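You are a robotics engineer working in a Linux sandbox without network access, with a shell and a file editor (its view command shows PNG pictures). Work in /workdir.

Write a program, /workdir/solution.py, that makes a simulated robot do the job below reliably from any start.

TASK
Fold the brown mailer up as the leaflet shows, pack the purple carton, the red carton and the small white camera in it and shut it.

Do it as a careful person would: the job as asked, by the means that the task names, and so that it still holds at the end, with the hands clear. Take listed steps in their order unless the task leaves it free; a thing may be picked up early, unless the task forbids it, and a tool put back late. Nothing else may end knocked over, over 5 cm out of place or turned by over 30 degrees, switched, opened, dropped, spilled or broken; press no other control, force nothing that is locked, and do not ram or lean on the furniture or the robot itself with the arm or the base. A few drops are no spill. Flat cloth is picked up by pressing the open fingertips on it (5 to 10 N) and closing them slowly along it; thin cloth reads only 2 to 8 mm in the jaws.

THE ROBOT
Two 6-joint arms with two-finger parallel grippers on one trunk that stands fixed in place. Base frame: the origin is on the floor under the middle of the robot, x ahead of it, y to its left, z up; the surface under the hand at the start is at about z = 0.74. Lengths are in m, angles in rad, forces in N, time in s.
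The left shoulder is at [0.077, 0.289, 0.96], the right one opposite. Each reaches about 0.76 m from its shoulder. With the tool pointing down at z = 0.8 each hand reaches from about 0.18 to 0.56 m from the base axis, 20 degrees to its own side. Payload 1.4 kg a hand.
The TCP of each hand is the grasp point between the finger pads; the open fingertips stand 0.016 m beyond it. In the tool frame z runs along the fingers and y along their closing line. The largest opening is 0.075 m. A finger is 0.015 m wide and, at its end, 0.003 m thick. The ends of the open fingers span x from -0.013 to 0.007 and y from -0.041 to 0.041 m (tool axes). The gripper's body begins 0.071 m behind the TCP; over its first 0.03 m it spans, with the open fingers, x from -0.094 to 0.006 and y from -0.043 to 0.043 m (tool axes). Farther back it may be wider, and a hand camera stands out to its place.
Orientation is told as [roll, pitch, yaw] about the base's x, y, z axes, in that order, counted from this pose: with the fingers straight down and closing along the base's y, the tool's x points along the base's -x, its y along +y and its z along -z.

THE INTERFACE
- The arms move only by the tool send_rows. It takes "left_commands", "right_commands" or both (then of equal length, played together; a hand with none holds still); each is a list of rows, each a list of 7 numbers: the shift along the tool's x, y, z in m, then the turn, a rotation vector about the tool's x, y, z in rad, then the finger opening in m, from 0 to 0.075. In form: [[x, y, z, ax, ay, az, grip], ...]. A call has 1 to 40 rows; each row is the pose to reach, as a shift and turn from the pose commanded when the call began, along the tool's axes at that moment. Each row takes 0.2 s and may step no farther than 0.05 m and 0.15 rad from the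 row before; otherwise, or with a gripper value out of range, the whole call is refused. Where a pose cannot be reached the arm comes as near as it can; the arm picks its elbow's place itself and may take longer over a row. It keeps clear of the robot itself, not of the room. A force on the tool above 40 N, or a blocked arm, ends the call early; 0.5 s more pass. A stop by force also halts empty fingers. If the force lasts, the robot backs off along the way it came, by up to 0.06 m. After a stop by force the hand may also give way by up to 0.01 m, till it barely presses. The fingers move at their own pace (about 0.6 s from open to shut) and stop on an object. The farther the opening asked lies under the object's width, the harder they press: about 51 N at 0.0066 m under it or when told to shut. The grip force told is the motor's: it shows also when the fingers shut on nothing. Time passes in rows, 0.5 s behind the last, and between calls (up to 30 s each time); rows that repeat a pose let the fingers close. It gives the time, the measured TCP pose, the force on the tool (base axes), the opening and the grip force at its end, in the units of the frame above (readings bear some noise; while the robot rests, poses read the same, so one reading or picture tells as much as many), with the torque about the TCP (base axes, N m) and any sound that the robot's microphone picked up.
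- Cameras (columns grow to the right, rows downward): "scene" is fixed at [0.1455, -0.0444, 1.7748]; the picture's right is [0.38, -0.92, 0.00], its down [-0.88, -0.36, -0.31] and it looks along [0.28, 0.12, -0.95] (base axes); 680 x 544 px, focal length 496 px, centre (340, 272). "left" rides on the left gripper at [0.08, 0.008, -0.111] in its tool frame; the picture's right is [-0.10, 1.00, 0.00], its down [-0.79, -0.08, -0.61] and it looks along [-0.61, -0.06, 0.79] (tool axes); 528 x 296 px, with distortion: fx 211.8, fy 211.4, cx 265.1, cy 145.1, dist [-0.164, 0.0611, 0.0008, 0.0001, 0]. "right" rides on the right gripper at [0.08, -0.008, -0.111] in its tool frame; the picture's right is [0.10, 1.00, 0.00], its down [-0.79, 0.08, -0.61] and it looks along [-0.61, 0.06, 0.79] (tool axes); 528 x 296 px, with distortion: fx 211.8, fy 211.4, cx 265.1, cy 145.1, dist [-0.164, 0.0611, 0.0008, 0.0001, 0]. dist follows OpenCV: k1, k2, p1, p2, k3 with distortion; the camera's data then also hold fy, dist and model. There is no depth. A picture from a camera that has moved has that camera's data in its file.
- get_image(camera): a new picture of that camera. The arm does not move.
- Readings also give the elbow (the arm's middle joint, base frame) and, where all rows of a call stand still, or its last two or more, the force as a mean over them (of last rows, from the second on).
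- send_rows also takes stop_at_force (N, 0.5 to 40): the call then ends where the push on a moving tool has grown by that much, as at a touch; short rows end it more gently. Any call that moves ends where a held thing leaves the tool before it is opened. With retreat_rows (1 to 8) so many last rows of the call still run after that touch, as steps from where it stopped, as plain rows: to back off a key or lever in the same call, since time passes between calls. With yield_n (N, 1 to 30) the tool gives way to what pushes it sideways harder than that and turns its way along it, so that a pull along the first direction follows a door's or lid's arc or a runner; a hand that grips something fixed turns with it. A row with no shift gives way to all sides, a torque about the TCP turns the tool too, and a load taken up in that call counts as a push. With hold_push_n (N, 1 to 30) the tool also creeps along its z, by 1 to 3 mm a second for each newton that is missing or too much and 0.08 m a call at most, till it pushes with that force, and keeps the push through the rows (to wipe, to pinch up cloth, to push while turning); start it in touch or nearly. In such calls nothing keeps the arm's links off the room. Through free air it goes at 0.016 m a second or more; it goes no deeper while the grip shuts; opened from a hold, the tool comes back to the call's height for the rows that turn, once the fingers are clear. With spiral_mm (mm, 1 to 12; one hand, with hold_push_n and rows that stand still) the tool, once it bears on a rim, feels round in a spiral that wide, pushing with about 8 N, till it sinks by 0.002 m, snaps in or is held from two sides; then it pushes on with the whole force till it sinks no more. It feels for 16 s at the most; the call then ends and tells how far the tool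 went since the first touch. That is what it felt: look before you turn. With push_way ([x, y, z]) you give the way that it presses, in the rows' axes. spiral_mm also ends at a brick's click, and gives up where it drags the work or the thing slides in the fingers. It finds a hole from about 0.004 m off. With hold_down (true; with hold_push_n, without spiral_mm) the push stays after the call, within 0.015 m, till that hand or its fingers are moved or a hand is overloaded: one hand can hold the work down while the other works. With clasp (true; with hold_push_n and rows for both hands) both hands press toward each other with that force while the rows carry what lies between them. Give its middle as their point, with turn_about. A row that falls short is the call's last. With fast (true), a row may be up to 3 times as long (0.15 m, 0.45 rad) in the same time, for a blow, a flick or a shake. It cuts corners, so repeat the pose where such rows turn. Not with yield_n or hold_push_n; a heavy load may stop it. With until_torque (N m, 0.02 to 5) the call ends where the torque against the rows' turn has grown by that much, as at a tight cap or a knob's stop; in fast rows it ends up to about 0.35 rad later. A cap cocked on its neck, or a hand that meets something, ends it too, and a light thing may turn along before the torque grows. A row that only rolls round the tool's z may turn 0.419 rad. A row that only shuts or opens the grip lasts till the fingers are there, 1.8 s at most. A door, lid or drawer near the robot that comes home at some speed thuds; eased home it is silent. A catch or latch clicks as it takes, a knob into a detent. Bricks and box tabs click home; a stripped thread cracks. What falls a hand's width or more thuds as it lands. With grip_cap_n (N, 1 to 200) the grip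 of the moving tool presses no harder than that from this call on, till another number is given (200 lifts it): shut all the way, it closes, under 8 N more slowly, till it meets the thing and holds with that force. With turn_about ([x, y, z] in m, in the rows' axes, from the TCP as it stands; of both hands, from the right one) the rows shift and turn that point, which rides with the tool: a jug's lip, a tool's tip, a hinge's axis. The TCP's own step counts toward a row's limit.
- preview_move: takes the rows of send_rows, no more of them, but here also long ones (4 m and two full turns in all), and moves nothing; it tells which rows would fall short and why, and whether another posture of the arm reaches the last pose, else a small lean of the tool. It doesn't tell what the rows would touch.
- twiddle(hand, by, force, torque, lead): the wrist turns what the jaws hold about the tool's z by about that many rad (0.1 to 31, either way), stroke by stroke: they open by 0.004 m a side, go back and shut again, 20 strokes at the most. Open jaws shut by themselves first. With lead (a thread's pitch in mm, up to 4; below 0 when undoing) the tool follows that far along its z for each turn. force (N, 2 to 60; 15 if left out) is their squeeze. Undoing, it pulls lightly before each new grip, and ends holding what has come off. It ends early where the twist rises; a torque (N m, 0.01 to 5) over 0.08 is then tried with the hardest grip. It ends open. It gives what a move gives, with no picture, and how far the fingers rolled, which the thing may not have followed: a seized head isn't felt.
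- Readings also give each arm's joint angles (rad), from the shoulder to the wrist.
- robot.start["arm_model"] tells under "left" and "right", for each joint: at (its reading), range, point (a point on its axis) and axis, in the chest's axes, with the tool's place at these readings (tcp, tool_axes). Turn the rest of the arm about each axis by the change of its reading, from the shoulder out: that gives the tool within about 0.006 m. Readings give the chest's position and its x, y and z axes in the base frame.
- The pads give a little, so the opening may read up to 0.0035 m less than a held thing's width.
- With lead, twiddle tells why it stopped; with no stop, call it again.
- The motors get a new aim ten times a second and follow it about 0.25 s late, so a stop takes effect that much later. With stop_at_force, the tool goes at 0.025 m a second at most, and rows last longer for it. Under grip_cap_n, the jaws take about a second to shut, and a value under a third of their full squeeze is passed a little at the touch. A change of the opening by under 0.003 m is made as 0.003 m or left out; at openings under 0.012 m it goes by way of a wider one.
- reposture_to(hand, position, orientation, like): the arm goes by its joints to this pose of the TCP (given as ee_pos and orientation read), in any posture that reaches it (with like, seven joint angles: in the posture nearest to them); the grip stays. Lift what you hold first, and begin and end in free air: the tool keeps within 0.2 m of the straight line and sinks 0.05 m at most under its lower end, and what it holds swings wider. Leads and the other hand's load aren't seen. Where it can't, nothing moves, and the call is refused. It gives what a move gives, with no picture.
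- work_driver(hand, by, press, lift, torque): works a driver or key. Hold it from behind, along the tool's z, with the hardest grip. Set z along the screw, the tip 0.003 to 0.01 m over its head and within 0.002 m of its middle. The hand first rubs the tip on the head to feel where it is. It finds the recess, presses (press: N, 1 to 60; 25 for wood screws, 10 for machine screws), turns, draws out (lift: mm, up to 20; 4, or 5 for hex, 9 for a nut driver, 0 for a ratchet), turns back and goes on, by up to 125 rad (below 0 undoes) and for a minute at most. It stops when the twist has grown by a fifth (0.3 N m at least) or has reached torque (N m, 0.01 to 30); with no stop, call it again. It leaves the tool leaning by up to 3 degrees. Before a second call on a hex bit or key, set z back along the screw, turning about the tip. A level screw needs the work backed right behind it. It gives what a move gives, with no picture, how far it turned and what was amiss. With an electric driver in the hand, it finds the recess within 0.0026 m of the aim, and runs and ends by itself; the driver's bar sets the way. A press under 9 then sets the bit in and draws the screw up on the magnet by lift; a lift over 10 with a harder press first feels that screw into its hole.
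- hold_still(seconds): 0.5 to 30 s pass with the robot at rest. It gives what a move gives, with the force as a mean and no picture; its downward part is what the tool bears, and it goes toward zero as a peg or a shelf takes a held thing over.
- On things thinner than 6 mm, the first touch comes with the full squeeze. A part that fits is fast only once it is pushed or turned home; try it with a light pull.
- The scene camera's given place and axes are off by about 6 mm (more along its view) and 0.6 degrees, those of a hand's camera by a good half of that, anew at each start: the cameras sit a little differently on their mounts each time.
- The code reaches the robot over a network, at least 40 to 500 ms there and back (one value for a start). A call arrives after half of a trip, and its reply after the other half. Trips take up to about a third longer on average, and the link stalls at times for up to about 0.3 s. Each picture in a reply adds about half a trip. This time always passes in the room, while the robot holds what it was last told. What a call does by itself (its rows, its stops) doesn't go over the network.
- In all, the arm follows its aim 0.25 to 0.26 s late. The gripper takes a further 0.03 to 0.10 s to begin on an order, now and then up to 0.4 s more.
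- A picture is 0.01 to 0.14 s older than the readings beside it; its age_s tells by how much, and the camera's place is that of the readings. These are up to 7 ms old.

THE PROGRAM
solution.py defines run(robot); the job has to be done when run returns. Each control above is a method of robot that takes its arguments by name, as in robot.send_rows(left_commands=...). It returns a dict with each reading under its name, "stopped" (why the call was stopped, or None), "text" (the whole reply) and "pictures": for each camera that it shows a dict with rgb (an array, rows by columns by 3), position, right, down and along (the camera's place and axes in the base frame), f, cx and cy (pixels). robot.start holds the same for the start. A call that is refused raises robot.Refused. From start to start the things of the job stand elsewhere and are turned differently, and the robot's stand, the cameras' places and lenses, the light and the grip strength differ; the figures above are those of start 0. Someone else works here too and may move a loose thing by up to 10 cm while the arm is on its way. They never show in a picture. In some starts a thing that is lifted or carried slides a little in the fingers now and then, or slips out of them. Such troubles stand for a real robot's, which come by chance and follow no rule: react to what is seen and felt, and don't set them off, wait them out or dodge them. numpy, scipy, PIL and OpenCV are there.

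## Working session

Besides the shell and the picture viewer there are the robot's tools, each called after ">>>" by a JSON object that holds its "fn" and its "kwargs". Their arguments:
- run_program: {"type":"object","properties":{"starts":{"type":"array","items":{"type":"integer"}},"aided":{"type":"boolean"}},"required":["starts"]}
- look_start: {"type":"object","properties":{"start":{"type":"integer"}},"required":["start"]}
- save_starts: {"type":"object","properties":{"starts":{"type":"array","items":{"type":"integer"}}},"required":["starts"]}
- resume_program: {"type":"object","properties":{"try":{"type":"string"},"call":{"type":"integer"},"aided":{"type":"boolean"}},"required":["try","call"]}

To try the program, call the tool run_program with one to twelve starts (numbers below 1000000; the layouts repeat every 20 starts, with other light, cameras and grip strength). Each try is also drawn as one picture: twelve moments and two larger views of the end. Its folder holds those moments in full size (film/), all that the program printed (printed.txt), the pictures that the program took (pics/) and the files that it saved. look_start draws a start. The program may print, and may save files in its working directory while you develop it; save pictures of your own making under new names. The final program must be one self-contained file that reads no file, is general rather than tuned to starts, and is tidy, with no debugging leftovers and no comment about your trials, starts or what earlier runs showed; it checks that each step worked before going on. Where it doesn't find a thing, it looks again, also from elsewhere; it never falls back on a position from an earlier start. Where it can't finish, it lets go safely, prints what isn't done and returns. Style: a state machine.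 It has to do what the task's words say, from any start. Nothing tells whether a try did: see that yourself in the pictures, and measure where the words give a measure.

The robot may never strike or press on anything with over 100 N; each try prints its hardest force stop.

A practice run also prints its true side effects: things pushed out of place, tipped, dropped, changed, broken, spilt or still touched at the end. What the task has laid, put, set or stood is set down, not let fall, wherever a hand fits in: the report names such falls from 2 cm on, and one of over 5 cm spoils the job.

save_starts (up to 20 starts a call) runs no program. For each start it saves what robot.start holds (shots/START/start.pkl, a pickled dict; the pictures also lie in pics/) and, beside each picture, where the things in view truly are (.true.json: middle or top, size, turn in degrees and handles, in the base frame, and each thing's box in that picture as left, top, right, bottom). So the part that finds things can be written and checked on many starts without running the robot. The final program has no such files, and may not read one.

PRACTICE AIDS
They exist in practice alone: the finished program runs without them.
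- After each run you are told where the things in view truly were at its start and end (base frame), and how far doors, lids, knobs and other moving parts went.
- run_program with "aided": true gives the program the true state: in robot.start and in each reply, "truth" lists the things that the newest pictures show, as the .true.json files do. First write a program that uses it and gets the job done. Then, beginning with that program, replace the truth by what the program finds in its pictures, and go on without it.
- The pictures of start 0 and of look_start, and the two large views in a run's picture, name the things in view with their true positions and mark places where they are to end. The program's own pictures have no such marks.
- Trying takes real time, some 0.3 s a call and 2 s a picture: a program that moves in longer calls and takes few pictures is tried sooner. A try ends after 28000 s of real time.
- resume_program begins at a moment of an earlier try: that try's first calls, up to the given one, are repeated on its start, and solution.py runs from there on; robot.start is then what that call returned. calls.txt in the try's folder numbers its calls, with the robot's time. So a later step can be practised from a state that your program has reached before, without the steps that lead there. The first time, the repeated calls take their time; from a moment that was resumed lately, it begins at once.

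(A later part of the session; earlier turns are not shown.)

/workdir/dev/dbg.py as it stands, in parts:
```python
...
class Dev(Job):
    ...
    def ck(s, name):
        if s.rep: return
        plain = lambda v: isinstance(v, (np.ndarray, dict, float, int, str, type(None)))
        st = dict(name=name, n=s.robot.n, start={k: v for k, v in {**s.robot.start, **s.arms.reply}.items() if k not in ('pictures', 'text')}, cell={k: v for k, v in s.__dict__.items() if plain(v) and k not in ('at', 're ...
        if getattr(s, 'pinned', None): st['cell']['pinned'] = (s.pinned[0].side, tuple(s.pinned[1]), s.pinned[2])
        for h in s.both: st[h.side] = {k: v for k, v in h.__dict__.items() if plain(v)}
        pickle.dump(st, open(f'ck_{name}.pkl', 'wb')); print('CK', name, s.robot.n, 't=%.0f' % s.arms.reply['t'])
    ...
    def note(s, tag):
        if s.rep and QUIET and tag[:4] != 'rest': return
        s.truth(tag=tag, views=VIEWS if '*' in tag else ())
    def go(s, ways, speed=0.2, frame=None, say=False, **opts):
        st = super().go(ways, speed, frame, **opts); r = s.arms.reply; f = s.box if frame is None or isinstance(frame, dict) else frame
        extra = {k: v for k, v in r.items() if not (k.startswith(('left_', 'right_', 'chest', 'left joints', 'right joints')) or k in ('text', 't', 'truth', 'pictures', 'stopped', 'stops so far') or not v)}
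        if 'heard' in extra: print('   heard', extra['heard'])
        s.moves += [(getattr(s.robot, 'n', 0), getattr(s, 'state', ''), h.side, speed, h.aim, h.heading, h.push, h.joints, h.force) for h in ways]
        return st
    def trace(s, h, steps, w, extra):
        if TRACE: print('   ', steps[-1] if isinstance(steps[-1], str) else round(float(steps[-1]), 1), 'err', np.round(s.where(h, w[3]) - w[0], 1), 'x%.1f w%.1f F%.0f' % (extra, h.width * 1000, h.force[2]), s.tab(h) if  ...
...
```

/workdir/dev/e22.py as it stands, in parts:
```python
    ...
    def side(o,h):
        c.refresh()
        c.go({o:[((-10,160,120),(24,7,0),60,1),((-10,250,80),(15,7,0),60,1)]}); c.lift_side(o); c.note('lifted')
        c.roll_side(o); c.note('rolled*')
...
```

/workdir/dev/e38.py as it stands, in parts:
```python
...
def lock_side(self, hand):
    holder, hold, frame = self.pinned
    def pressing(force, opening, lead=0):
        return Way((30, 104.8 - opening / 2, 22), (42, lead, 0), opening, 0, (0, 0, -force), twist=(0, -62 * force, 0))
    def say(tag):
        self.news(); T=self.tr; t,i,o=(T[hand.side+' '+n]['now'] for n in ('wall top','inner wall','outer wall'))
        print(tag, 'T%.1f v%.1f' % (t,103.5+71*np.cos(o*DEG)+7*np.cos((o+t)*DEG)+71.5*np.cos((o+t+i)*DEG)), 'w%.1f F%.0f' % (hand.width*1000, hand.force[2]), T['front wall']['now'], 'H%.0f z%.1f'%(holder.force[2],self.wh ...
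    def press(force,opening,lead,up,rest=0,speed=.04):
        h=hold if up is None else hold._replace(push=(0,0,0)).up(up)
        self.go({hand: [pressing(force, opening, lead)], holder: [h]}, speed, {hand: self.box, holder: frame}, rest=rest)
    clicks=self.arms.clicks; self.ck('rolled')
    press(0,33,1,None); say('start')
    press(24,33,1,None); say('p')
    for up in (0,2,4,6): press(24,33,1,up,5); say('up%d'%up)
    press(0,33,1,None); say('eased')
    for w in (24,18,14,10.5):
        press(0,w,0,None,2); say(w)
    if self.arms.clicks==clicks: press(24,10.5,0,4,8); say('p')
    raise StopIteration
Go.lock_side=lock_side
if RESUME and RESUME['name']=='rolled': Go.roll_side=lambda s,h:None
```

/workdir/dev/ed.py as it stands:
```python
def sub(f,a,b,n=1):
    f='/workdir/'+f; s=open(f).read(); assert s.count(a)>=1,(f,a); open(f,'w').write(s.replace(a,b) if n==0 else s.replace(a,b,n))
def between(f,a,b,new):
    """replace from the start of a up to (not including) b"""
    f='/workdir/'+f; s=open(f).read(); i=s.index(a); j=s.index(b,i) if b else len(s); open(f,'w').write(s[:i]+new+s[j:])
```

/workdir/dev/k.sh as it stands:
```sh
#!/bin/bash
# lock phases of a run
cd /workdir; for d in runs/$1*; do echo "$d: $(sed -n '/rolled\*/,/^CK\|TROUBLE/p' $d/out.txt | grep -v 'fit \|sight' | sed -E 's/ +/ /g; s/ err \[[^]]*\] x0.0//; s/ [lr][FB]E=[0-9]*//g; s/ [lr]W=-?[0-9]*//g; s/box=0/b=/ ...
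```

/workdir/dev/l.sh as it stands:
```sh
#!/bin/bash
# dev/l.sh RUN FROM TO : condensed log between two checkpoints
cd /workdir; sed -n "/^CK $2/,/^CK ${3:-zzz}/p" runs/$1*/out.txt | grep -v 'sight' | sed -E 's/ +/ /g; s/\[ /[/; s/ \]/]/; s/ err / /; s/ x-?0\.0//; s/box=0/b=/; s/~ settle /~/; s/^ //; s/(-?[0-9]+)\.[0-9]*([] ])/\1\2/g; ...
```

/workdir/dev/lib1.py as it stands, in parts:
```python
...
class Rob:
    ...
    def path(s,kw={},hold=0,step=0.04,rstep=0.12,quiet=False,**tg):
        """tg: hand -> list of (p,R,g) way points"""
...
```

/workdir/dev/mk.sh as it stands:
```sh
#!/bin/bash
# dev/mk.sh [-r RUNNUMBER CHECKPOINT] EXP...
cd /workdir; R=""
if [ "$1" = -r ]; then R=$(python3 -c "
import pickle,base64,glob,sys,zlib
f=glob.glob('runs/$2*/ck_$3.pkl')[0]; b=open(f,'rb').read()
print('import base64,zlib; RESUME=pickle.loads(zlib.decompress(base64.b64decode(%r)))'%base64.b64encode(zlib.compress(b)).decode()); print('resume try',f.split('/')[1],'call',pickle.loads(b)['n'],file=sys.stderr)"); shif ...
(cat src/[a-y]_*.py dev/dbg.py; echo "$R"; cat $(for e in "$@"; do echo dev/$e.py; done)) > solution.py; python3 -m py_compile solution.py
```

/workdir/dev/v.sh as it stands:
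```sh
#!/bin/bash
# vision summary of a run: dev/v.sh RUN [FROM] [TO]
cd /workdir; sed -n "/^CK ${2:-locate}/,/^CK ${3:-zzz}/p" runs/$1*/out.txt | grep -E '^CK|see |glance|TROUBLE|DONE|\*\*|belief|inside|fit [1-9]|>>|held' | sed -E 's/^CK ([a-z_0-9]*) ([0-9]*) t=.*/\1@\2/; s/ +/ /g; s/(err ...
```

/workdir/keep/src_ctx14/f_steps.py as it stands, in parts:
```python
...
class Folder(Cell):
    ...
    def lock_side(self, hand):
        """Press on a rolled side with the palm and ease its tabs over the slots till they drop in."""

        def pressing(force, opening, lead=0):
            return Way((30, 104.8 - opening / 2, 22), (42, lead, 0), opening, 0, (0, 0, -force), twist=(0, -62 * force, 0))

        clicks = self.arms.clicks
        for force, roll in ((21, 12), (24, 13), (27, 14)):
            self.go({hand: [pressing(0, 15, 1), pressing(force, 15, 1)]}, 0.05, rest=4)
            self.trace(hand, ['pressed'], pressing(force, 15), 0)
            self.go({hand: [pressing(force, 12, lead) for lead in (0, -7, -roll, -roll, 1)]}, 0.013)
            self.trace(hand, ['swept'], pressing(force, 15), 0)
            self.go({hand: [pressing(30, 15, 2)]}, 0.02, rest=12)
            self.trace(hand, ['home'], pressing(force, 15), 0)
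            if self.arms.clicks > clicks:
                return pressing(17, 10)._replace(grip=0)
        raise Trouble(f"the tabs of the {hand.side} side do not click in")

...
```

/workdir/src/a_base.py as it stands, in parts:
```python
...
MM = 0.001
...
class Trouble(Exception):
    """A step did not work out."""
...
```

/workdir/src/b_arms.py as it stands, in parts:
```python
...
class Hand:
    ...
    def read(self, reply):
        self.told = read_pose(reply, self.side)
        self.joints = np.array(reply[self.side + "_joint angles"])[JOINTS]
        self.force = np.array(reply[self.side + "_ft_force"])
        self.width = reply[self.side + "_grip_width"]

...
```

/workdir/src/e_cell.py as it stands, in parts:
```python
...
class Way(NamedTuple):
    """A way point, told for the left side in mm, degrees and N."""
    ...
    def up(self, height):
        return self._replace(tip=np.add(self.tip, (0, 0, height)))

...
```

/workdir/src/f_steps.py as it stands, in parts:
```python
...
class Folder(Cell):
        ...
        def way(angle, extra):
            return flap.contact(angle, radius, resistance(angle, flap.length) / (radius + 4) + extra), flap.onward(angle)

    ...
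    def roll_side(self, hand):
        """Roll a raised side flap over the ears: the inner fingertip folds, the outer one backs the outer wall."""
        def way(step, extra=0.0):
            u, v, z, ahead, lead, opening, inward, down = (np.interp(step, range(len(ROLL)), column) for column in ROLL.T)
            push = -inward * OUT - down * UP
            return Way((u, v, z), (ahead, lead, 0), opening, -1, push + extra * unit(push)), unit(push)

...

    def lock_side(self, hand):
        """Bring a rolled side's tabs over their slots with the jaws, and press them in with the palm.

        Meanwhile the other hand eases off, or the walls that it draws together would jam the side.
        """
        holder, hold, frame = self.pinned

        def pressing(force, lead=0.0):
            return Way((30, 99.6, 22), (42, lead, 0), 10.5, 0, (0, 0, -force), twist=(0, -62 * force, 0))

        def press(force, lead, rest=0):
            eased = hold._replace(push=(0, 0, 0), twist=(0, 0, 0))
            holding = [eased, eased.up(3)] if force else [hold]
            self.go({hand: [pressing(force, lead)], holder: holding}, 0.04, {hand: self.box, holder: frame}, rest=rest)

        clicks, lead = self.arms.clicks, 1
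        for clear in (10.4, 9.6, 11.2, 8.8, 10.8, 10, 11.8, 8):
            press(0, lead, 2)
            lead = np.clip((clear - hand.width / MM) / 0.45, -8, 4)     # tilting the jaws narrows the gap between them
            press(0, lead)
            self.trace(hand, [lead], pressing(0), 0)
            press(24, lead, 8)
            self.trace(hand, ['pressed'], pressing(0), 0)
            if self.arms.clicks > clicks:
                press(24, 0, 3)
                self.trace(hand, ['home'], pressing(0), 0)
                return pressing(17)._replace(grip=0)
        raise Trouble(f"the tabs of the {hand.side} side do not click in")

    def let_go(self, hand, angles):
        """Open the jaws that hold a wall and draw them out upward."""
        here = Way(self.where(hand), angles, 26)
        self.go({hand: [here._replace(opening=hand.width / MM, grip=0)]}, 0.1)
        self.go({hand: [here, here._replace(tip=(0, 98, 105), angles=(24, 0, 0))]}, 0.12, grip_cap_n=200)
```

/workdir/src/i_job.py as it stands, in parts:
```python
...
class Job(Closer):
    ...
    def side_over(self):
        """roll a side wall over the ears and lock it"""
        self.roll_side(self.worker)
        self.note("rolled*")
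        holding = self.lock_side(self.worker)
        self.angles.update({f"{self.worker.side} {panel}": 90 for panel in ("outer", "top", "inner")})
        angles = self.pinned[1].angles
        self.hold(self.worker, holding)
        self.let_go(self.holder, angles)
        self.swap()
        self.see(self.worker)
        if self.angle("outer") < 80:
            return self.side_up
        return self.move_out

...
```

>>> {"fn": "resume_program", "kwargs": {"try": "075_start13", "call": 257, "aided": true}}

```text
start 13: the program ran to its end; ended at 517 s after 55 calls; force stops 1, the hardest at 41 N; side effects: mailer right side is still touched; mailer right inner is still touched; mailer right roll is still touched; picture: runs/084_start13/film.png
truly, at the start (base frame, m): brown mailer middle [0.321, 0.004, 0.741], turned -93.0 degrees; purple carton middle [0.47, -0.195, 0.748], turned -90.0 degrees; brown mailer inside top [0.325, 0.004, 0.743], turned -93.0 degrees; red carton middle [0.61, -0.164, 0.748], turned -67.0 degrees; small white camera middle [0.448, 0.221, 0.754], turned -95.0 degrees; brown mailer right wall top middle [0.31, -0.174, 0.741], turned to 0.0 degrees (shut 90.0, open 0.0); brown mailer right inner wall middle [0.308, -0.212, 0.741], turned to 0.0 degrees (shut 90.0, open 0.0); brown mailer right outer wall middle [0.312, -0.135, 0.741], turned to 0.0 degrees (shut 90.0, open 0.0); travel bottle middle [0.445, -0.27, 0.782], turned -115.0 degrees; brown mailer right back ear middle [0.409, -0.129, 0.741], turned to 0.0 degrees (shut 90.0, open 0.0); travel bottle middle [0.445, -0.328, 0.782], turned -65.0 degrees; travel bottle middle [0.503, -0.27, 0.782], turned -90.0 degrees; brown mailer right front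 ear middle [0.218, -0.118, 0.741], turned to -0.0 degrees (shut 90.0, open 0.0); folded red t-shirt middle [0.303, -0.358, 0.771], turned -89.0 degrees; folded yellow t-shirt middle [0.301, -0.355, 0.75], turned -91.0 degrees; brown mailer right lid wing middle [0.506, -0.126, 0.741], turned to 0.0 degrees (shut 90.0, open 0.0)
truly, at the end (base frame, m): brown mailer middle [0.403, 0.031, 0.743], turned -91.0 degrees; purple carton middle [0.48, -0.196, 0.748], turned -93.0 degrees; brown mailer inside top [0.407, 0.031, 0.745], turned -91.0 degrees; red carton middle [0.612, -0.166, 0.748], turned -67.0 degrees; small white camera middle [0.489, 0.226, 0.754], turned -90.0 degrees; brown mailer right outer wall middle [0.402, -0.073, 0.777], turned to 89.7 degrees (shut 90.0, open 0.0); brown mailer right inner wall middle [0.402, -0.067, 0.778], turned to 97.4 degrees (shut 90.0, open 0.0); brown mailer right front ear middle [0.368, -0.069, 0.775], turned to 89.6 degrees (shut 90.0, open 0.0); brown mailer right wall top middle [0.402, -0.071, 0.813], turned to 83.0 degrees (shut 90.0, open 0.0); brown mailer left wall top middle [0.405, 0.13, 0.816], turned to 89.9 degrees (shut 90.0, open 0.0); brown mailer back wall middle [0.465, 0.029, 0.779], turned to 89.5 degrees (shut 90.0, open 0.0); brown mailer front wall middle [0.342, 0.031, 0.779], turned to 90.6 degrees (shut 90.0, open 0.0); brown mailer right lid wing middle [0.466, -0.091, 0.872], turned to -1.4 degrees (shut 90.0, open 0.0); brown mailer left lid wing middle [0.47, 0.146, 0.877], turned to -1.4 degrees (shut 90.0, open 0.0); brown mailer left outer wall middle [0.405, 0.134, 0.781], turned to 89.6 degrees (shut 90.0, open 0.0); brown mailer left inner wall middle [0.405, 0.126, 0.781], turned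 to 89.6 degrees (shut 90.0, open 0.0)
truly, parts that move: brown mailer right wall top turns from 90 (shut) to 0 (open) degrees: 0 at the start, 0 to 97.9 on the way, 83 at the end; brown mailer right inner wall turns from 90 (shut) to 0 (open) degrees: 0 at the start, 0 to 109.2 on the way, 97.4 at the end; brown mailer right outer wall turns from 90 (shut) to 0 (open) degrees: 0 at the start, -0.4 to 90.4 on the way, 89.7 at the end; brown mailer right back ear turns from 90 (shut) to 0 (open) degrees: 0 at the start, 0 to 94.1 on the way, 89.6 at the end; brown mailer right front ear turns from 90 (shut) to 0 (open) degrees: -0 at the start, -0 to 93.8 on the way, 89.6 at the end; brown mailer right lid wing turns from 90 (shut) to 0 (open) degrees: 0 at the start, -1.4 to 0 on the way, -1.4 at the end; brown mailer left inner wall turns from 90 (shut) to 0 (open) degrees: 14.3 at the start, 14.3 to 112.9 on the way, 89.6 at the end; brown mailer left wall top turns from 90 (shut) to 0 (open) degrees: 1.3 at the start, 1.3 to 92.3 on the way, 89.9 at the end
```

```bash
cd /workdir && dev/k.sh 084
```

```text
runs/084_start13: rolled* |-0.4 w10.6 F2 T65.7 v95.2|pressed w10.6 F26 T69.3 v95.6|-2.2 w10.6 F3 T69.0 v96.0|heard click, click|pressed w10.5 F26 T92.3 v96.9|home w10.1 F20 T91.9 v96.1|see right {} moved 7 err [ 0.8 -2.1 0.7] linner=88 lT=92 back=90 lid=-1 b=.394,0.024,-94.0|CK side_up_r 279 t=465|rolled* |-5.8 w11.8 F8 T70.8 v96.9|** STOP stopped in row 7 (right hand): the force on the tool passed its limit at 41 N (the|pressed w11.5 F26 T81.7 v96.9|** STOP stopped in row 3 (right hand): the held thing left the tool|home w8.5 F26 T82.9 v97.1|see left {} moved 16 err [ 1.1 -2.1 -0.8] router=90 rinner=97 rT=83 lT=90 back=90 b=.403,0|CK move_out_l 312 t=517
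```

```bash
cd /workdir && python3 - <<'E'
import sys; sys.path.insert(0,'dev')
from ed import *
between('src/f_steps.py','    def lock_side(self, hand):','    def let_go(','''    def lock_side(self, hand, clicks, ease):
        """Bring a rolled side's tabs over their slots with the jaws, and press them in with the palm.

        A hand that holds the ears has to ease off meanwhile, or the walls that it draws together jam the side.
        """
        holder, hold, frame = self.pinned
        eased = hold._replace(push=(0, 0, 0))

        def pressing(force, lead=0.0, opening=10.5):
            return Way((30, 99.6, 22), (42, lead, 0), opening, 0, (0, 0, -force), twist=(0, -62 * force, 0))

        def press(way, rest=0):
            holding = [eased, eased.up(3)] if ease and any(way.push) else [hold]
            self.go({hand: [way], holder: holding}, 0.04, {hand: self.box, holder: frame}, rest=rest)

        lead = 1
        for clear in (10, 9.3, 10.7, 8.6, 11.4, 9.6, 10.3, 8):
            press(pressing(0, lead), 2)
            lead = np.clip((clear - hand.width / MM) / 0.45, -8, 4)     # tilting the jaws narrows the gap between them
            press(pressing(0, lead))
            self.trace(hand, [lead], pressing(0), 0)
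            press(pressing(22, lead), 8)
            self.trace(hand, ['pressed'], pressing(0), 0)
            if self.arms.clicks > clicks:
                press(pressing(0, 0, 14), 2)
                press(pressing(20, 0, 14), 6)
                self.trace(hand, ['home'], pressing(0), 0)
                return pressing(17)._replace(grip=0)
        raise Trouble(f"the tabs of the {hand.side} side do not click in")

''')
sub('src/i_job.py','''        self.roll_side(self.worker)
        self.note("rolled*")
        holding = self.lock_side(self.worker)
''','''        clicks = self.arms.clicks
        self.roll_side(self.worker)
        self.note("rolled*")
        holding = self.lock_side(self.worker, clicks, ease=self.holder.side + " outer" not in self.angles)
''')
E
grep -n "^CK side" runs/075_start6/out.txt runs/071_start4/out.txt; dev/mk.sh -r 075_start6 side_over_r go e39
```

```text
runs/075_start6/out.txt:176:CK side_up_r 307 t=564
runs/075_start6/out.txt:182:CK side_over_r 316 t=580
runs/071_start4/out.txt:127:CK side_up_l 241 t=349
runs/071_start4/out.txt:133:CK side_over_l 250 t=363resume try 075_start6 call 316
```

>>> {"fn": "resume_program", "kwargs": {"try": "075_start6", "call": 316, "aided": true}}

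```text
start 6: the program ran to its end; ended at 659 s after 40 calls; force stops 0; side effects: mailer left front ear is still touched; mailer left back ear is still touched; mailer right side is still touched; mailer right inner is still touched; mailer lid is still touched; mailer right roll is still touched; picture: runs/085_start6/film.png
truly, at the start (base frame, m): brown mailer middle [0.33, -0.051, 0.741], turned -88.0 degrees; purple carton middle [0.459, -0.269, 0.748], turned -81.0 degrees; brown mailer inside top [0.334, -0.051, 0.743], turned -88.0 degrees; red carton middle [0.619, -0.279, 0.748], turned -95.0 degrees; small white camera middle [0.496, 0.179, 0.754], turned -86.0 degrees; brown mailer left front ear middle [0.231, 0.073, 0.741], turned to -0.0 degrees (shut 90.0, open 0.0); brown mailer left outer wall middle [0.326, 0.087, 0.741], turned to 0.0 degrees (shut 90.0, open 0.0); brown mailer left wall top middle [0.325, 0.126, 0.741], turned to 0.0 degrees (shut 90.0, open 0.0); brown mailer right wall top middle [0.336, -0.229, 0.741], turned to 0.0 degrees (shut 90.0, open 0.0); brown mailer right inner wall middle [0.337, -0.267, 0.741], turned to 0.0 degrees (shut 90.0, open 0.0); brown mailer left inner wall middle [0.324, 0.165, 0.741], turned to 0.0 degrees (shut 90.0, open 0.0); brown mailer right outer wall middle [0.334, -0.19, 0.741], turned to 0.0 degrees (shut 90.0, open 0.0); brown mailer front wall middle [0.234, -0.054, 0.741], turned to 0.0 degrees (shut 90.0, open 0.0); brown mailer right front ear middle [0.238, -0.182, 0.741], turned to -0.0 degrees (shut 90.0, open 0.0); brown mailer left back ear middle [0.422, 0.079, 0.741], turned to 0.0 degrees (shut 90.0, open 0.0); travel bottle middle [0.445, -0.37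, 0.782], turned -115.0 degrees
truly, at the end (base frame, m): brown mailer middle [0.423, -0.079, 0.741], turned -95.0 degrees; purple carton middle [0.487, -0.303, 0.748], turned -94.0 degrees; brown mailer inside top [0.427, -0.079, 0.743], turned -95.0 degrees; red carton middle [0.642, -0.293, 0.748], turned -103.0 degrees; small white camera middle [0.532, 0.187, 0.754], turned -64.0 degrees; brown mailer right outer wall middle [0.413, -0.182, 0.777], turned to 90.1 degrees (shut 90.0, open 0.0); brown mailer right inner wall middle [0.413, -0.175, 0.78], turned to 112.1 degrees (shut 90.0, open 0.0); brown mailer right back ear middle [0.446, -0.182, 0.775], turned to 89.7 degrees (shut 90.0, open 0.0); brown mailer left front ear middle [0.399, 0.024, 0.775], turned to 89.3 degrees (shut 90.0, open 0.0); brown mailer left back ear middle [0.465, 0.017, 0.775], turned to 89.7 degrees (shut 90.0, open 0.0); brown mailer left outer wall middle [0.436, 0.059, 0.742], turned to 0.5 degrees (shut 90.0, open 0.0); brown mailer right wall top middle [0.413, -0.178, 0.814], turned to 67.9 degrees (shut 90.0, open 0.0); brown mailer right front ear middle [0.38, -0.175, 0.775], turned to 89.7 degrees (shut 90.0, open 0.0); brown mailer left wall top middle [0.439, 0.098, 0.742], turned to -0.0 degrees (shut 90.0, open 0.0); brown mailer back wall middle [0.483, -0.085, 0.777], turned to 91.1 degrees (shut 90.0, open 0.0); brown mailer right lid wing middle [0.477, -0.203, 0.872], turned to -1.4 degrees (shut 90.0, open 0.0)
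truly, parts that move: brown mailer left front ear turns from 90 (shut) to 0 (open) degrees: -0 at the start, -10.1 to 164.7 on the way, 89.3 at the end; brown mailer left outer wall turns from 90 (shut) to 0 (open) degrees: 0 at the start, 0 to 1.5 on the way, 0.5 at the end; brown mailer left wall top turns from 90 (shut) to 0 (open) degrees: 0 at the start, -1.3 to 0.3 on the way, -0 at the end; brown mailer right wall top turns from 90 (shut) to 0 (open) degrees: 0 at the start, -1 to 69.7 on the way, 67.9 at the end; brown mailer right inner wall turns from 90 (shut) to 0 (open) degrees: 0 at the start, 0 to 112.1 on the way, 112.1 at the end; brown mailer left inner wall turns from 90 (shut) to 0 (open) degrees: 0 at the start, 0 to 33 on the way, 12.4 at the end; brown mailer right outer wall turns from 90 (shut) to 0 (open) degrees: 0 at the start, -1.4 to 90.6 on the way, 90.1 at the end; brown mailer front wall turns from 90 (shut) to 0 (open) degrees: 0 at the start, 0 to 139.9 on the way, 91.2 at the end
TROUBLE side_over the tabs of the right side do not click in
```

```bash
cd /workdir && dev/l.sh 085 side_over_r zzz 110 | cut -c1-2500; sed -n '1p' runs/085*/out.txt >/dev/null; head -12 runs/085*/out.txt | cut -c1-110
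```

```text
CK side_over_r 317 t=580|5 [-3 -0 1] w23 F6 rT=18 rinner=25 router=91 rFE=96 rW=-2|6 [-3 1 -1] x0 w23 F9 rT=39 lFE=92 lBE=92 rFE=97 rW=-4|7 [-3 5 2] x0 w24 F18 rT=50 lFE=91 rinner=24|8 [-5 -2 -1] x0 w50 F7 rT=64 rinner=31 lBE=91 router=90 rFE=93 rW=-1 b=.418,-0.079,-97.0|9 [-8 -1 -3] x-0 w49 F4 rinner=58 front=91|10 [-10 -2 -2] x-0 w46 F4 rinner=72 rT=65 back=91|11 [-10 -1 -3] x-1 w32 F3 rinner=90 lFE=90 rBE=96 lBE=90 b=.419,-0.079,-97.0|12 [-11 -0 -5] x-1 w13 F5 rinner=110 rBE=90 rFE=90 rT=66 b=.421,-0.079,-96.0|rolled*|-1 [-6 -1 -0] w10 F6 T68 v96.0|pressed [-11 -0 -6] w10 F25 T69 v96.6|-2 [-4 -0 -0] w10 F8 T68 v96.4|pressed [-8 -0 -5] w10 F27 T69 v96.7|** STOP stopped in row 1 (right hand): the held thing left the tool|-0 [-2 -1 0] w10 F2 T67 v96.0|pressed [-6 -0 -5] w10 F25 T69 v95.8|-4 [-0 -1 1] w11 F2 T68 v97.0|pressed [-5 -0 -4] w11 F23 T68 v97.0|** STOP stopped in row 2 (right hand): the held thing left the tool|-0 [-0 -1 1] w10 F4 T67 v96.0|pressed [-6 -0 -5] w10 F23 T69 v95.8|-2 [-0 -2 0] w10 F3 T68 v96.1|pressed [-5 -1 -5] w10 F24 T69 v96.5|-0 [-0 -1 1] w10 F-1 T68 v95.9|pressed [-7 0 -5] w10 F18 T69 v95.7|-5 [-1 -1 2] w11 F3 T68 v97.0|pressed [-5 -0 -4] w12 F25 T67 v97.0|TROUBLE side_over the tabs of the right side do not click in rinner=112 lFE=89 rT=68 b=.423,-0.079,-95.0
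CK side_over_r 317 t=580
    5.0 err [-3.5 -0.6  1.5] x0.0 w23.9 F6 rT=18 rinner=25 router=91 rFE=96 rW=-2
    6.0 err [-3.3  1.8 -1.1] x0.1 w23.9 F9 rT=39 lFE=92 lBE=92 rFE=97 rW=-4
    7.0 err [-3.3  5.6  2.3] x0.8 w24.2 F18 rT=50 lFE=91 rinner=24
    8.0 err [-5.8 -2.5 -1.4] x0.4 w50.5 F7 rT=64 rinner=31 lBE=91 router=90 rFE=93 rW=-1 box=0.418,-0.079,-97.
    9.0 err [-8.6 -1.5 -3.7] x-0.2 w49.0 F4 rinner=58 front=91
    10.0 err [-10.4  -2.5  -2.6] x-0.7 w46.2 F4 rinner=72 rT=65 back=91
    11.0 err [-10.   -1.4  -3.2] x-1.1 w32.5 F3 rinner=90 lFE=90 rBE=96 lBE=90 box=0.419,-0.079,-97.0
    12.0 err [-11.3  -0.3  -5.6] x-1.1 w13.3 F5 rinner=110 rBE=90 rFE=90 rT=66 box=0.421,-0.079,-96.0
   rolled* 
    -1.1 err [-6.  -1.1 -0.3] x0.0 w10.5 F6 T68.0 v96.0
    pressed err [-11.   -0.2  -6.1] x0.0 w10.9 F25 T69.4 v96.6
```

```bash
cd /workdir
python3 - <<'E'
s=open('dev/e38.py').read()
s=s.replace("def lock_side(self, hand):","def lock_side(self, hand, clicks, ease):")
a=s.index("    clicks=self.arms.clicks; self.ck")
b=s.index("    raise StopIteration")
s=s[:a]+'''    self.ck('rolled')
    press(0,33,1,None); say('start')
    press(22,33,1,None); say('p')
    for up in (0,3,6,9): press(22,33,1,up,5); say('up%d'%up)
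    press(0,33,1,7); say('eased')
    for w in (20,14,10.5):
        press(0,w,0,7,2); say(w)
    for lead in (-1,-2.5,-4):
        if self.arms.clicks>clicks: break
        press(0,10.5,lead,7); say(lead); press(20,10.5,lead,7,6); say('p')
'''+s[b:]
s=s.replace("T['front wall']['now'],","[T.get(n+' wall',{}).get('now') for n in ('front','back')],")
open('dev/e38.py','w').write(s)
E
dev/mk.sh -r 075_start6 side_over_r go e38
```

```text
resume try 075_start6 call 316
```

>>> {"fn": "resume_program", "kwargs": {"try": "075_start6", "call": 316, "aided": true}}

```text
start 6: the program ran to its end; ended at 628 s after 29 calls; force stops 0; side effects: mailer left front ear is still touched; mailer left back ear is still touched; mailer right side is still touched; mailer right inner is still touched; mailer lid is still touched; mailer right roll is still touched; picture: runs/086_start6/film.png
truly, at the start (base frame, m): brown mailer middle [0.33, -0.051, 0.741], turned -88.0 degrees; purple carton middle [0.459, -0.269, 0.748], turned -81.0 degrees; brown mailer inside top [0.334, -0.051, 0.743], turned -88.0 degrees; red carton middle [0.619, -0.279, 0.748], turned -95.0 degrees; small white camera middle [0.496, 0.179, 0.754], turned -86.0 degrees; brown mailer left front ear middle [0.231, 0.073, 0.741], turned to -0.0 degrees (shut 90.0, open 0.0); brown mailer left outer wall middle [0.326, 0.087, 0.741], turned to 0.0 degrees (shut 90.0, open 0.0); brown mailer left wall top middle [0.325, 0.126, 0.741], turned to 0.0 degrees (shut 90.0, open 0.0); brown mailer right wall top middle [0.336, -0.229, 0.741], turned to 0.0 degrees (shut 90.0, open 0.0); brown mailer right inner wall middle [0.337, -0.267, 0.741], turned to 0.0 degrees (shut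 90.0, open 0.0); brown mailer left inner wall middle [0.324, 0.165, 0.741], turned to 0.0 degrees (shut 90.0, open 0.0); brown mailer right outer wall middle [0.334, -0.19, 0.741], turned to 0.0 degrees (shut 90.0, open 0.0); brown mailer front wall middle [0.234, -0.054, 0.741], turned to 0.0 degrees (shut 90.0, open 0.0); brown mailer right front ear middle [0.238, -0.182, 0.741], turned to -0.0 degrees (shut 90.0, open 0.0); brown mailer left back ear middle [0.422, 0.079, 0.741], turned to 0.0 degrees (shut 90.0, open 0.0); travel bottle middle [0.445, -0.37, 0.782], turned -115.0 degrees
truly, at the end (base frame, m): brown mailer middle [0.421, -0.075, 0.743], turned -95.0 degrees; purple carton middle [0.487, -0.303, 0.748], turned -94.0 degrees; brown mailer inside top [0.424, -0.076, 0.744], turned -95.0 degrees; red carton middle [0.642, -0.293, 0.748], turned -103.0 degrees; small white camera middle [0.532, 0.187, 0.754], turned -64.0 degrees; brown mailer right back ear middle [0.445, -0.178, 0.776], turned to 90.0 degrees (shut 90.0, open 0.0); brown mailer right outer wall middle [0.411, -0.178, 0.777], turned to 90.3 degrees (shut 90.0, open 0.0); brown mailer right inner wall middle [0.412, -0.172, 0.78], turned to 110.2 degrees (shut 90.0, open 0.0); brown mailer left front ear middle [0.396, 0.027, 0.779], turned to 89.7 degrees (shut 90.0, open 0.0); brown mailer left back ear middle [0.463, 0.021, 0.778], turned to 90.0 degrees (shut 90.0, open 0.0); brown mailer left outer wall middle [0.433, 0.063, 0.745], turned to 0.5 degrees (shut 90.0, open 0.0); brown mailer right wall top middle [0.411, -0.175, 0.814], turned to 68.7 degrees (shut 90.0, open 0.0); brown mailer right front ear middle [0.378, -0.172, 0.776], turned to 90.0 degrees (shut 90.0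, open 0.0); brown mailer left wall top middle [0.437, 0.102, 0.746], turned to -0.0 degrees (shut 90.0, open 0.0); brown mailer back wall middle [0.482, -0.081, 0.779], turned to 90.0 degrees (shut 90.0, open 0.0); brown mailer right lid wing middle [0.477, -0.201, 0.872], turned to -1.4 degrees (shut 90.0, open 0.0)
truly, parts that move: brown mailer left front ear turns from 90 (shut) to 0 (open) degrees: -0 at the start, -10.1 to 164.7 on the way, 89.7 at the end; brown mailer left outer wall turns from 90 (shut) to 0 (open) degrees: 0 at the start, 0 to 1.5 on the way, 0.5 at the end; brown mailer left wall top turns from 90 (shut) to 0 (open) degrees: 0 at the start, -1.3 to 0.3 on the way, -0 at the end; brown mailer right wall top turns from 90 (shut) to 0 (open) degrees: 0 at the start, -1 to 94 on the way, 68.7 at the end; brown mailer right inner wall turns from 90 (shut) to 0 (open) degrees: 0 at the start, 0 to 110.2 on the way, 110.2 at the end; brown mailer left inner wall turns from 90 (shut) to 0 (open) degrees: 0 at the start, 0 to 33 on the way, 12.4 at the end; brown mailer right outer wall turns from 90 (shut) to 0 (open) degrees: 0 at the start, -1.4 to 90.6 on the way, 90.3 at the end; brown mailer front wall turns from 90 (shut) to 0 (open) degrees: 0 at the start, 0 to 139.9 on the way, 91.2 at the end
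```

```bash
cd /workdir && sed -n '/CK rolled/,$p' $(ls -d runs/0* | tail -1)/out.txt | cut -c1-100 | paste -sd'|'
```

```text
CK rolled 326 t=594|start T65.0 v70.0 w33.2 F7 [91.2, 91.2] H15 z6.9|p T67.1 v70.3 w32.9 F26 [91.2, 91.2] H15 z7.0|up0 T69.8 v70.6 w32.9 F26 [91.2, 91.1] H1 z10.1|up3 T71.5 v71.2 w32.9 F26 [91.2, 91.1] H-0 z10.9|up6 T94.0 v72.1 w32.9 F26 [91.2, 91.0] H-0 z12.8|up9 T94.0 v72.5 w32.9 F25 [91.2, 91.0] H0 z13.8|eased T90.7 v71.9 w32.9 F3 [91.2, 90.9] H-0 z13.3|20 T79.6 v83.2 w20.5 F0 [91.2, 90.7] H-0 z13.2|   ** STOP stopped in row 2 (right hand): the held thing left the tool; the commanded pose is now th|14 T69.5 v94.1 w14.6 F5 [91.2, 90.6] H-0 z12.7|10.5 T69.1 v95.5 w10.9 F4 [91.2, 90.5] H1 z13.1|-1 T69.2 v95.5 w10.9 F2 [91.2, 90.5] H0 z13.5|p T69.2 v95.5 w10.9 F22 [91.2, 90.2] H-0 z14.1|-2.5 T69.2 v95.6 w10.9 F1 [91.2, 90.2] H1 z14.4|p T69.0 v95.5 w11.2 F20 [91.2, 90.1] H1 z14.3|-4 T68.6 v95.5 w11.5 F2 [91.2, 90.0] H0 z14.3|p T68.7 v95.6 w11.5 F22 [91.2, 90.0] H0 z14.3
```

```bash
cd /workdir
python3 - <<'E'
import sys; sys.path.insert(0,'dev')
from ed import *
sub('src/f_steps.py',"eased.up(3)] if ease","eased.up(8)] if ease")
sub('src/f_steps.py',"for clear in (10, 9.3, 10.7, 8.6, 11.4, 9.6, 10.3, 8):","for clear in (10, 9.3, 10.7, 8.6, 11.4, 9.6, 10.3, 7.5) if ease else (9, 8, 10, 7, 10.7, 6, 9.5, 11.4):")
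E
dev/mk.sh -r 075_start6 side_over_r go
```

```text
resume try 075_start6 call 316
```

>>> {"fn": "resume_program", "kwargs": {"try": "075_start6", "call": 316, "aided": true}}

```text
start 6: the program ran to its end; ended at 966 s after 238 calls; force stops 0; side effects: none; picture: runs/087_start6/film.png
truly, at the start (base frame, m): brown mailer middle [0.33, -0.051, 0.741], turned -88.0 degrees; purple carton middle [0.459, -0.269, 0.748], turned -81.0 degrees; brown mailer inside top [0.334, -0.051, 0.743], turned -88.0 degrees; red carton middle [0.619, -0.279, 0.748], turned -95.0 degrees; small white camera middle [0.496, 0.179, 0.754], turned -86.0 degrees; brown mailer left front ear middle [0.231, 0.073, 0.741], turned to -0.0 degrees (shut 90.0, open 0.0); brown mailer left outer wall middle [0.326, 0.087, 0.741], turned to 0.0 degrees (shut 90.0, open 0.0); brown mailer left wall top middle [0.325, 0.126, 0.741], turned to 0.0 degrees (shut 90.0, open 0.0); brown mailer right wall top middle [0.336, -0.229, 0.741], turned to 0.0 degrees (shut 90.0, open 0.0); brown mailer right inner wall middle [0.337, -0.267, 0.741], turned to 0.0 degrees (shut 90.0, open 0.0); brown mailer left inner wall middle [0.324, 0.165, 0.741], turned to 0.0 degrees (shut 90.0, open 0.0); brown mailer right outer wall middle [0.334, -0.19, 0.741], turned to 0.0 degrees (shut 90.0, open 0.0); brown mailer front wall middle [0.234, -0.054, 0.741], turned to 0.0 degrees (shut 90.0, open 0.0); brown mailer right front ear middle [0.238, -0.182, 0.741], turned to -0.0 degrees (shut 90.0, open 0.0); brown mailer left back ear middle [0.422, 0.079, 0.741], turned to 0.0 degrees (shut 90.0, open 0.0); travel bottle middle [0.445, -0.37, 0.782], turned -115.0 degrees
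truly, at the end (base frame, m): brown mailer right wall top middle [0.401, -0.107, 0.813], turned to 88.9 degrees (shut 90.0, open 0.0); brown mailer left wall top middle [0.411, 0.093, 0.813], turned to 87.8 degrees (shut 90.0, open 0.0); brown mailer right outer wall middle [0.401, -0.11, 0.777], turned to 89.6 degrees (shut 90.0, open 0.0); brown mailer right lid wing middle [0.402, -0.098, 0.784], turned to 91.0 degrees (shut 90.0, open 0.0); brown mailer right inner wall middle [0.401, -0.103, 0.778], turned to 90.5 degrees (shut 90.0, open 0.0); brown mailer left outer wall middle [0.411, 0.097, 0.777], turned to 89.6 degrees (shut 90.0, open 0.0); brown mailer left lid wing middle [0.412, 0.085, 0.784], turned to 89.2 degrees (shut 90.0, open 0.0); brown mailer left inner wall middle [0.411, 0.089, 0.778], turned to 91.6 degrees (shut 90.0, open 0.0); brown mailer lid middle [0.406, -0.007, 0.81], turned to 91.2 degrees (shut 90.0, open 0.0); brown mailer front wall middle [0.344, -0.004, 0.777], turned to 89.3 degrees (shut 90.0, open 0.0); brown mailer tuck flap middle [0.347, -0.004, 0.776], turned to 88.5 degrees (shut 90.0, open 0.0); brown mailer back wall middle [0.467, -0.01, 0.777], turned to 91.0 degrees (shut 90.0, open 0.0); teal t-shirt middle [0.324, 0.343, 0.775], its own corners (two of the hem, then the upper outer ends) [[0.317, 0.416, 0.746], [0.301, 0.388, 0.745], [0.34, 0.284, 0.748], [0.284, 0.439, 0.745]], the middle of its top edge [0.34, 0.392, 0.788], 20% lying open; laundry tray middle [0.305, 0.35, 0.751], turned -90.0 degrees; travel bottle middle [0.445, -0.37, 0.782], turned -115.0 degrees; travel bottle middle [0.503, -0.37, 0.782], turned -90.0 degrees
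truly, parts that move: brown mailer left front ear turns from 90 (shut) to 0 (open) degrees: -0 at the start, -0 to 91.7 on the way, 89.5 at the end; brown mailer left outer wall turns from 90 (shut) to 0 (open) degrees: 0 at the start, 0 to 90.4 on the way, 89.6 at the end; brown mailer left wall top turns from 90 (shut) to 0 (open) degrees: 0 at the start, 0 to 99.1 on the way, 87.8 at the end; brown mailer right wall top turns from 90 (shut) to 0 (open) degrees: 0 at the start, 0 to 92.8 on the way, 88.9 at the end; brown mailer right inner wall turns from 90 (shut) to 0 (open) degrees: 0 at the start, 0 to 112.5 on the way, 90.5 at the end; brown mailer left inner wall turns from 90 (shut) to 0 (open) degrees: 0 at the start, 0 to 108.7 on the way, 91.6 at the end; brown mailer right outer wall turns from 90 (shut) to 0 (open) degrees: 0 at the start, 0 to 90.6 on the way, 89.6 at the end; brown mailer front wall turns from 90 (shut) to 0 (open) degrees: 0 at the start, 0 to 92 on the way, 89.3 at the end
DONE
```

```bash
cd /workdir && dev/k.sh 087; dev/v.sh 087 move_out
```

```text
runs/087_start6: rolled* |-1.1 w10.5 F3 T66.9 v95.7|pressed w10.9 F26 T69.1 v97.0|heard click, click|-2.7 w10.5 F5 T85.5 v96.8|pressed w10.5 F23 T92.8 v96.9|home w13.3 F16 T92.4 v95.8|see left {} moved 5 err [ 1.2 1.1 -0.4] rinner=88 rT=92 back=89 front=90 lid=-1|CK side_up_l 339 t=620|rolled* |** STOP stopped in row 3 (left hand): the held thing left the tool|heard click, click|-3.3 w10.5 F1 T80.3 v96.7|pressed w10.5 F24 T84.3 v97.0|home w13.0 F16 T88.9 v95.8|see right {} moved 14 err [1.8 1.5 0.4] louter=90 linner=91 lT=90 rT=91 front=89 b=.426,-0|CK move_out_r 370 t=672
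move_out_r@370  m13 [1.8 1.9 -0.1] wing_r@376  m1 [2.1 -0.9 0.8]   fit 1 0.5 3.4  {wing: 99/98} m3 [1.8 0.3 0.2] wing_l@400  m3 [2.1 1.6 0.4]   fit 1 0.4 4.6  {wing: 99/98} m5 [2.1 1.1 0.4] fill_r3@425  pur q72 [63 249] [5 0 -1]  pur q88 [62 248] [4 1 -0]  pur q87 [58 249] [-0 -1 -0] held None False  pur q64 [72 207] [11 1 -0]  pur q97 [65 209] [3 -0 -1]  pur q92 [62 209] [0 -1 -0] held [32 -0 0] True  m3 [2.1 -0.3 0.2]   inside 2480.3 fill_r2@455  red q71 [218 242] [4 -1 -2]  red q66 [222 240] [7 2 -1]  red q83 [217 241] [3 -0 -2]  red q83 [216 240] [2 0 -1] held None False  red q71 [62 204] [6 1 -0]  red q89 [60 203] [4 1 1]  red q91 [58 204] [1 -0 1] held [32 -0 0] True  m2 [2.3 -0.8 -0]   inside 2232.1 fill_r1@486  sma q77 [115 247] [3 3 3]  sma q77 [113 248] [2 4 2] held None False  sma q82 [63 168] [3 2 2]  sma q99 [61 168] [1 3 0] held [32 4 -8] True  m5 [0.8 1.9 0.7]   inside 3273.9 centre_r@512  m8 [2.1 1 -0.1] centre_r1@524 shut_r@524  >> box jumped [-5 -2 -2] call 543 [-77.8 -31 102.3] [-6.9 50.6 79.9] inspect_l@548   fit 1 0.5 12.5  {lid: 89/91} m13 [-0.6 2.8 -0.1] DONE 
```

```bash
cd /workdir
rm -rf keep/src_ctx16; cp -r src keep/src_ctx16; for r in 075_start6 075_start13 075_start19 074_start4; do echo "== $r"; sed -n '/^CK crease_side/,/^CK front_ear/p' runs/$r/out.txt | grep -E 'CK|touch|rocked' | sed -E 's/ +/ /g; s/\[ /[/g; s/ \]/]/g; s/box=[^ ]*//; s/ t=.*//; s/0\.0([0-9]{2})[0-9]*/\1/' | cut -c1-90 | paste -sd'|' | cut -c1-1300; done
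```

```text
== 075_start6
CK crease_side_r 54|touch 0.6 [2.2 252.6 3.2] [1.7 184.7 2.9] 67.9 rinner=2| rocked [-0.9 234.2 22.9] [2.6 182.9 3.9] 54 rinner=3|touch 0.6 [0.3 251.9 3.6] [-0.4 187.1 3.2] 64.8 rinner=5 rT=-1 | rocked [-1.2 239.3 34.8] [1.8 182. 4.7] 64 rinner=31|CK front_wall_r 69|touch 1.1 [-139.2 56. 3.9] [-73.8 56. 3.] 65.39999999999999 front=2| rocked [-117.9 57.2 22.5] [-69.2 55. 3.3] 52 |touch 1.1 [-138.7 57. 4.7] [-69.6 56.9 2.9] 69.1 | rocked [-115.2 59. 21.9] [-66.5 56.6 2.7] 52 |touch 1.1 [-139.1 58.1 3.8] [-67.2 58.4 2.6] 71.9 front=1| rocked [-111.8 59.7 21.7] [-63.4 57.4 3.2] 51 |touch 1.1 [-139.2 58.7 3.1] [-69.1 59. 2.3] 70.1 | rocked [-115.1 59.7 21.3] [-67.1 57.3 2.7] 51 |CK front_wall_r1 100|touch 0.6 [-139.7 55.6 4.2] [-71.2 55.5 2.9] 68.5 front=2| rocked [-115.8 57.1 21.6] [-67. 54.4 2.9] 52 |touch 0.6 [-139.3 58. 4.2] [-68.3 58.2 2.8] 70.99999999999999 | rocked [-121.1 58.8 25.] [-65.2 56.5 3.2] 60 |touch 0.6 [-139.9 57.9 3.4] [-71.4 58.1 2.4] 68.5 front=1| rocked [-110.5 59.8 25.4] [-65.1 57.1 1.8] 51 |touch 0.6 [-139.2 56.1 4.5] [-73.5 56.4 3.2] 65.69999999999999 front=2| rocked [-111.8 59.1 25.4] [-68.5 56.4 2.5] 49 |CK front_wall_r2 140|touch 0.9 [-139.4 55.8 3.7] [-68.1 55.6 2.8] 71.3 | rocked [-113.8 56.7 21.] [-67.6 54.7 3.2] 49 front=3|touch 0.9 [-139.3 57.3 2.8] [-
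== 075_start13
CK crease_side_l 58|touch 1.2 [-14.6 252.1 1.5] [-14.5 183.5 2.2] 68.6 | rocked [-17.1 230.2 21.8] [-14. 181.6 4.] 51 linner=1|touch 1.2 [-14.4 251.6 1.9] [-15.2 189.9 2.2] 61.699999999999996 linner=2 lT=-1| rocked [-17.1 236.1 22.8] [-13.9 187.9 4.2] 51 |touch 1.2 [-11.6 251.5 2.2] [-12.1 180. 2.6] 71.49999999999999 | rocked [-12.2 242.7 30.3] [-11. 177.2 4.5] 70 linner=18 lT=7|touch 1.2 [-15.3 251.9 1.6] [-16.1 184.6 2.] 67.3 linner=4| rocked [-15.7 238.9 36.2] [-13.5 180.7 4.2] 66 linner=33|CK front_wall_l 83|touch 1.5 [-135.6 55.8 3.2] [-71.1 55.9 3.2] 64.5 front=2| rocked [-114.8 57.5 22.] [-67.2 55.5 3.5] 51 |touch 1.5 [-136.3 57.6 3.] [-64.8 57.6 2.7] 71.49999999999999 front=4| rocked [-125.3 57.2 29.2] [-63.3 55.3 3.5] 67 front=28|touch 1.5 [-135.1 57.9 2.6] [-66.4 58.2 2.7] 68.7 front=10| rocked [-120.3 57.7 34.7] [-61.7 54.8 3.2] 66 front=40|CK front_ear_l 116|CK crease_side_r 152|touch 0.3 [-12.3 252.5 4.6] [-12.4 185. 4.2] 67.5 rinner=1| rocked [-14.6 229.8 23.5] [-11.2 182.6 6.1] 50 rinner=3|touch 0.3 [-13.5 252.5 4.7] [-13.8 185.4 4.4] 67.10000000000001 rinner=4| rocked [-13.6 243.3 30.9] [-12.8 182.4 5.8] 65 rinner=26|touch 0.3 [-13.9 252.6 4.6] [-14.3 187.6 3.8] 65.0 rinner=6 rT=-1| rocked [-12.4 238.2 37.6] [-9.9 181.4 6.6] 64 rinner=34|CK front_ear_r 172
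== 075_start19
CK crease_side_l 58|touch 0.2 [-17.4 251.7 3.5] [-17.4 182. 3.5] 69.7 | rocked [-16.9 245.2 29.7] [-15.4 181.3 4.8] 68 linner=21 lT=2|touch 0.2 [-9. 252.6 3.1] [-8.7 187.5 2.6] 65.10000000000001 linner=2 lT=-2| rocked [-10.7 229.9 26.5] [-5.8 185.1 4.5] 50 |touch 0.2 [-16.7 252. 2.6] [-17. 184.5 2.8] 67.5 linner=4| rocked [-14.8 240.2 36.6] [-12.7 182.5 4.7] 66 linner=32|CK front_wall_l 78|touch 1.7 [-135.9 56.8 2.1] [-68.8 56.9 2.4] 67.10000000000001 | rocked [-111.9 56.5 21.6] [-65. 54.3 4.] 50 front=1|touch 1.7 [-136.1 58.8 2.1] [-66.6 58.9 2.3] 69.5 front=3| rocked [-125.3 56.8 29.3] [-61.8 56.5 3.8] 68 front=26|touch 1.7 [-135.4 57.5 2.] [-66.8 57.5 2.6] 68.6 front=8| rocked [-121.1 56.4 35.] [-62.1 53.8 3.4] 66 front=38|CK front_ear_l 111|CK crease_side_r 146|touch 1.4 [-11.5 252.1 1.6] [-11.4 185.9 2.1] 66.19999999999999 | rocked [-14.2 230.5 21.6] [-10.4 183.2 4.6] 50 |touch 1.4 [-15.2 251.3 2.6] [-16. 186.4 2.4] 64.89999999999999 | rocked [-18.5 231.4 23.3] [-15.2 182.7 4.9] 52 rinner=1 rT=-1|touch 1.4 [-15.3 252.1 1.7] [-16.2 184.6 1.6] 67.5 | rocked [-14.4 241.3 29.6] [-14. 179.5 4.5] 66 rinner=24|touch 1.4 [-14.5 253.9 1.8] [-14.9 183.7 2.2] 70.2 rinner=7| rocked [-16.2 237.3 38.5] [-13.8 176.7 5.4] 69 rinner=37|CK front_ear_r 171
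== 074_start4
CK crease_side_l 58|touch 1.6 [-12.2 251. 2.1] [-11.7 183.9 3.4] 67.10000000000001 | rocked [-12.9 242.3 27.6] [-12.1 180.9 3.8] 65 linner=23|touch 1.6 [-12.2 251.1 1.8] [-11.9 183.8 3.1] 67.3 linner=6 | rocked [-12.1 238.8 35.4] [-11.2 180.2 4.] 66 linner=36|CK front_wall_l 73|touch 1.3 [-136.8 55.6 3.2] [-69.6 55.8 3.1] 67.19999999999999 front=2| rocked [-126.3 54.9 28.9] [-63.8 54.7 4.5] 67 front=24|touch 1.3 [-136.5 57.1 2.8] [-66.1 57.2 3.] 70.4 front=7| rocked [-120.5 56. 36.6] [-62.1 54.9 4.6] 66 front=37|CK front_ear_l 101|CK crease_side_r 141|touch 1.2 [-12.3 251.9 1.] [-12.4 184.1 1.9] 67.8 lBE=117| rocked [-10.5 242.6 27.9] [-10.3 180. 3.6] 67 rinner=23|touch 1.2 [-14.1 255. 1.7] [-14.4 185.8 2.3] 69.2 rinner=6 rT=-2| rocked [-13.7 240.3 36.2] [-13.4 179.7 4.1] 68 rinner=33|CK front_ear_r 159
```

```bash
cd /workdir && grep -E 'belief' runs/075_start6/out.txt; sed -n '/^CK crease_side/,/^CK front_ear/p' runs/075_start6/out.txt | grep -E 'see' | cut -c1-100; sed -n '/^CK front_wall_r2/,/^CK front_ear/p' runs/075_start6/out.txt | grep -E 'touch|rocked' | sed -E 's/ +/ /g; s/\[ /[/g; s/ \]/]/g; s/box=[^ ]*//; s/0\.0([0-9]{2})[0-9]*/\1/' | cut -c1-70; grep -c . runs/075_start6/calls.txt; sed -n '70,80p' runs/075_start6/calls.txt | cut -c1-160
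```

```text
  belief err [-7.0252 -6.754  -0.7265]
  see right {} moved 1 err [1.2 0.2 0. ] rinner=11
  see right {'front': '1/0'} moved 2 err [1.4 0.7 0.1] 
  see right {'front': '1/1'} moved 2 err [1.7 1.2 0.2] 
  see right {'front': '79/79'} moved 2 err [1.  1.6 0.3] front=79 rFE=-1 lFE=-1
  see left {} moved 3 err [0.1 1.2 0.4] linner=12
touch 0.9 [-139.4 55.8 3.7] [-68.1 55.6 2.8] 71.3 
 rocked [-113.8 56.7 21.] [-67.6 54.7 3.2] 49 front=3
touch 0.9 [-139.3 57.3 2.8] [-71.4 57.4 2.7] 67.9 front=5
 rocked [-128.3 57.5 28.] [-66.2 56.5 3.6] 66 front=26
touch 0.9 [-138.9 57.7 2.8] [-70.7 57.9 2.7] 68.19999999999999 front=1
 rocked [-123. 58.8 34.5] [-64.3 56.6 2.8] 66 front=39
341
70 93.5 s send_rows
71 94.8 s send_rows
72 96.3 s send_rows
73 99.3 s send_rows
74 100.4 s send_rows
75 106.4 s send_rows
76 108.2 s send_rows
77 110.9 s send_rows
78 112.9 s send_rows
79 114.0 s send_rows
80 120.4 s send_rows
```

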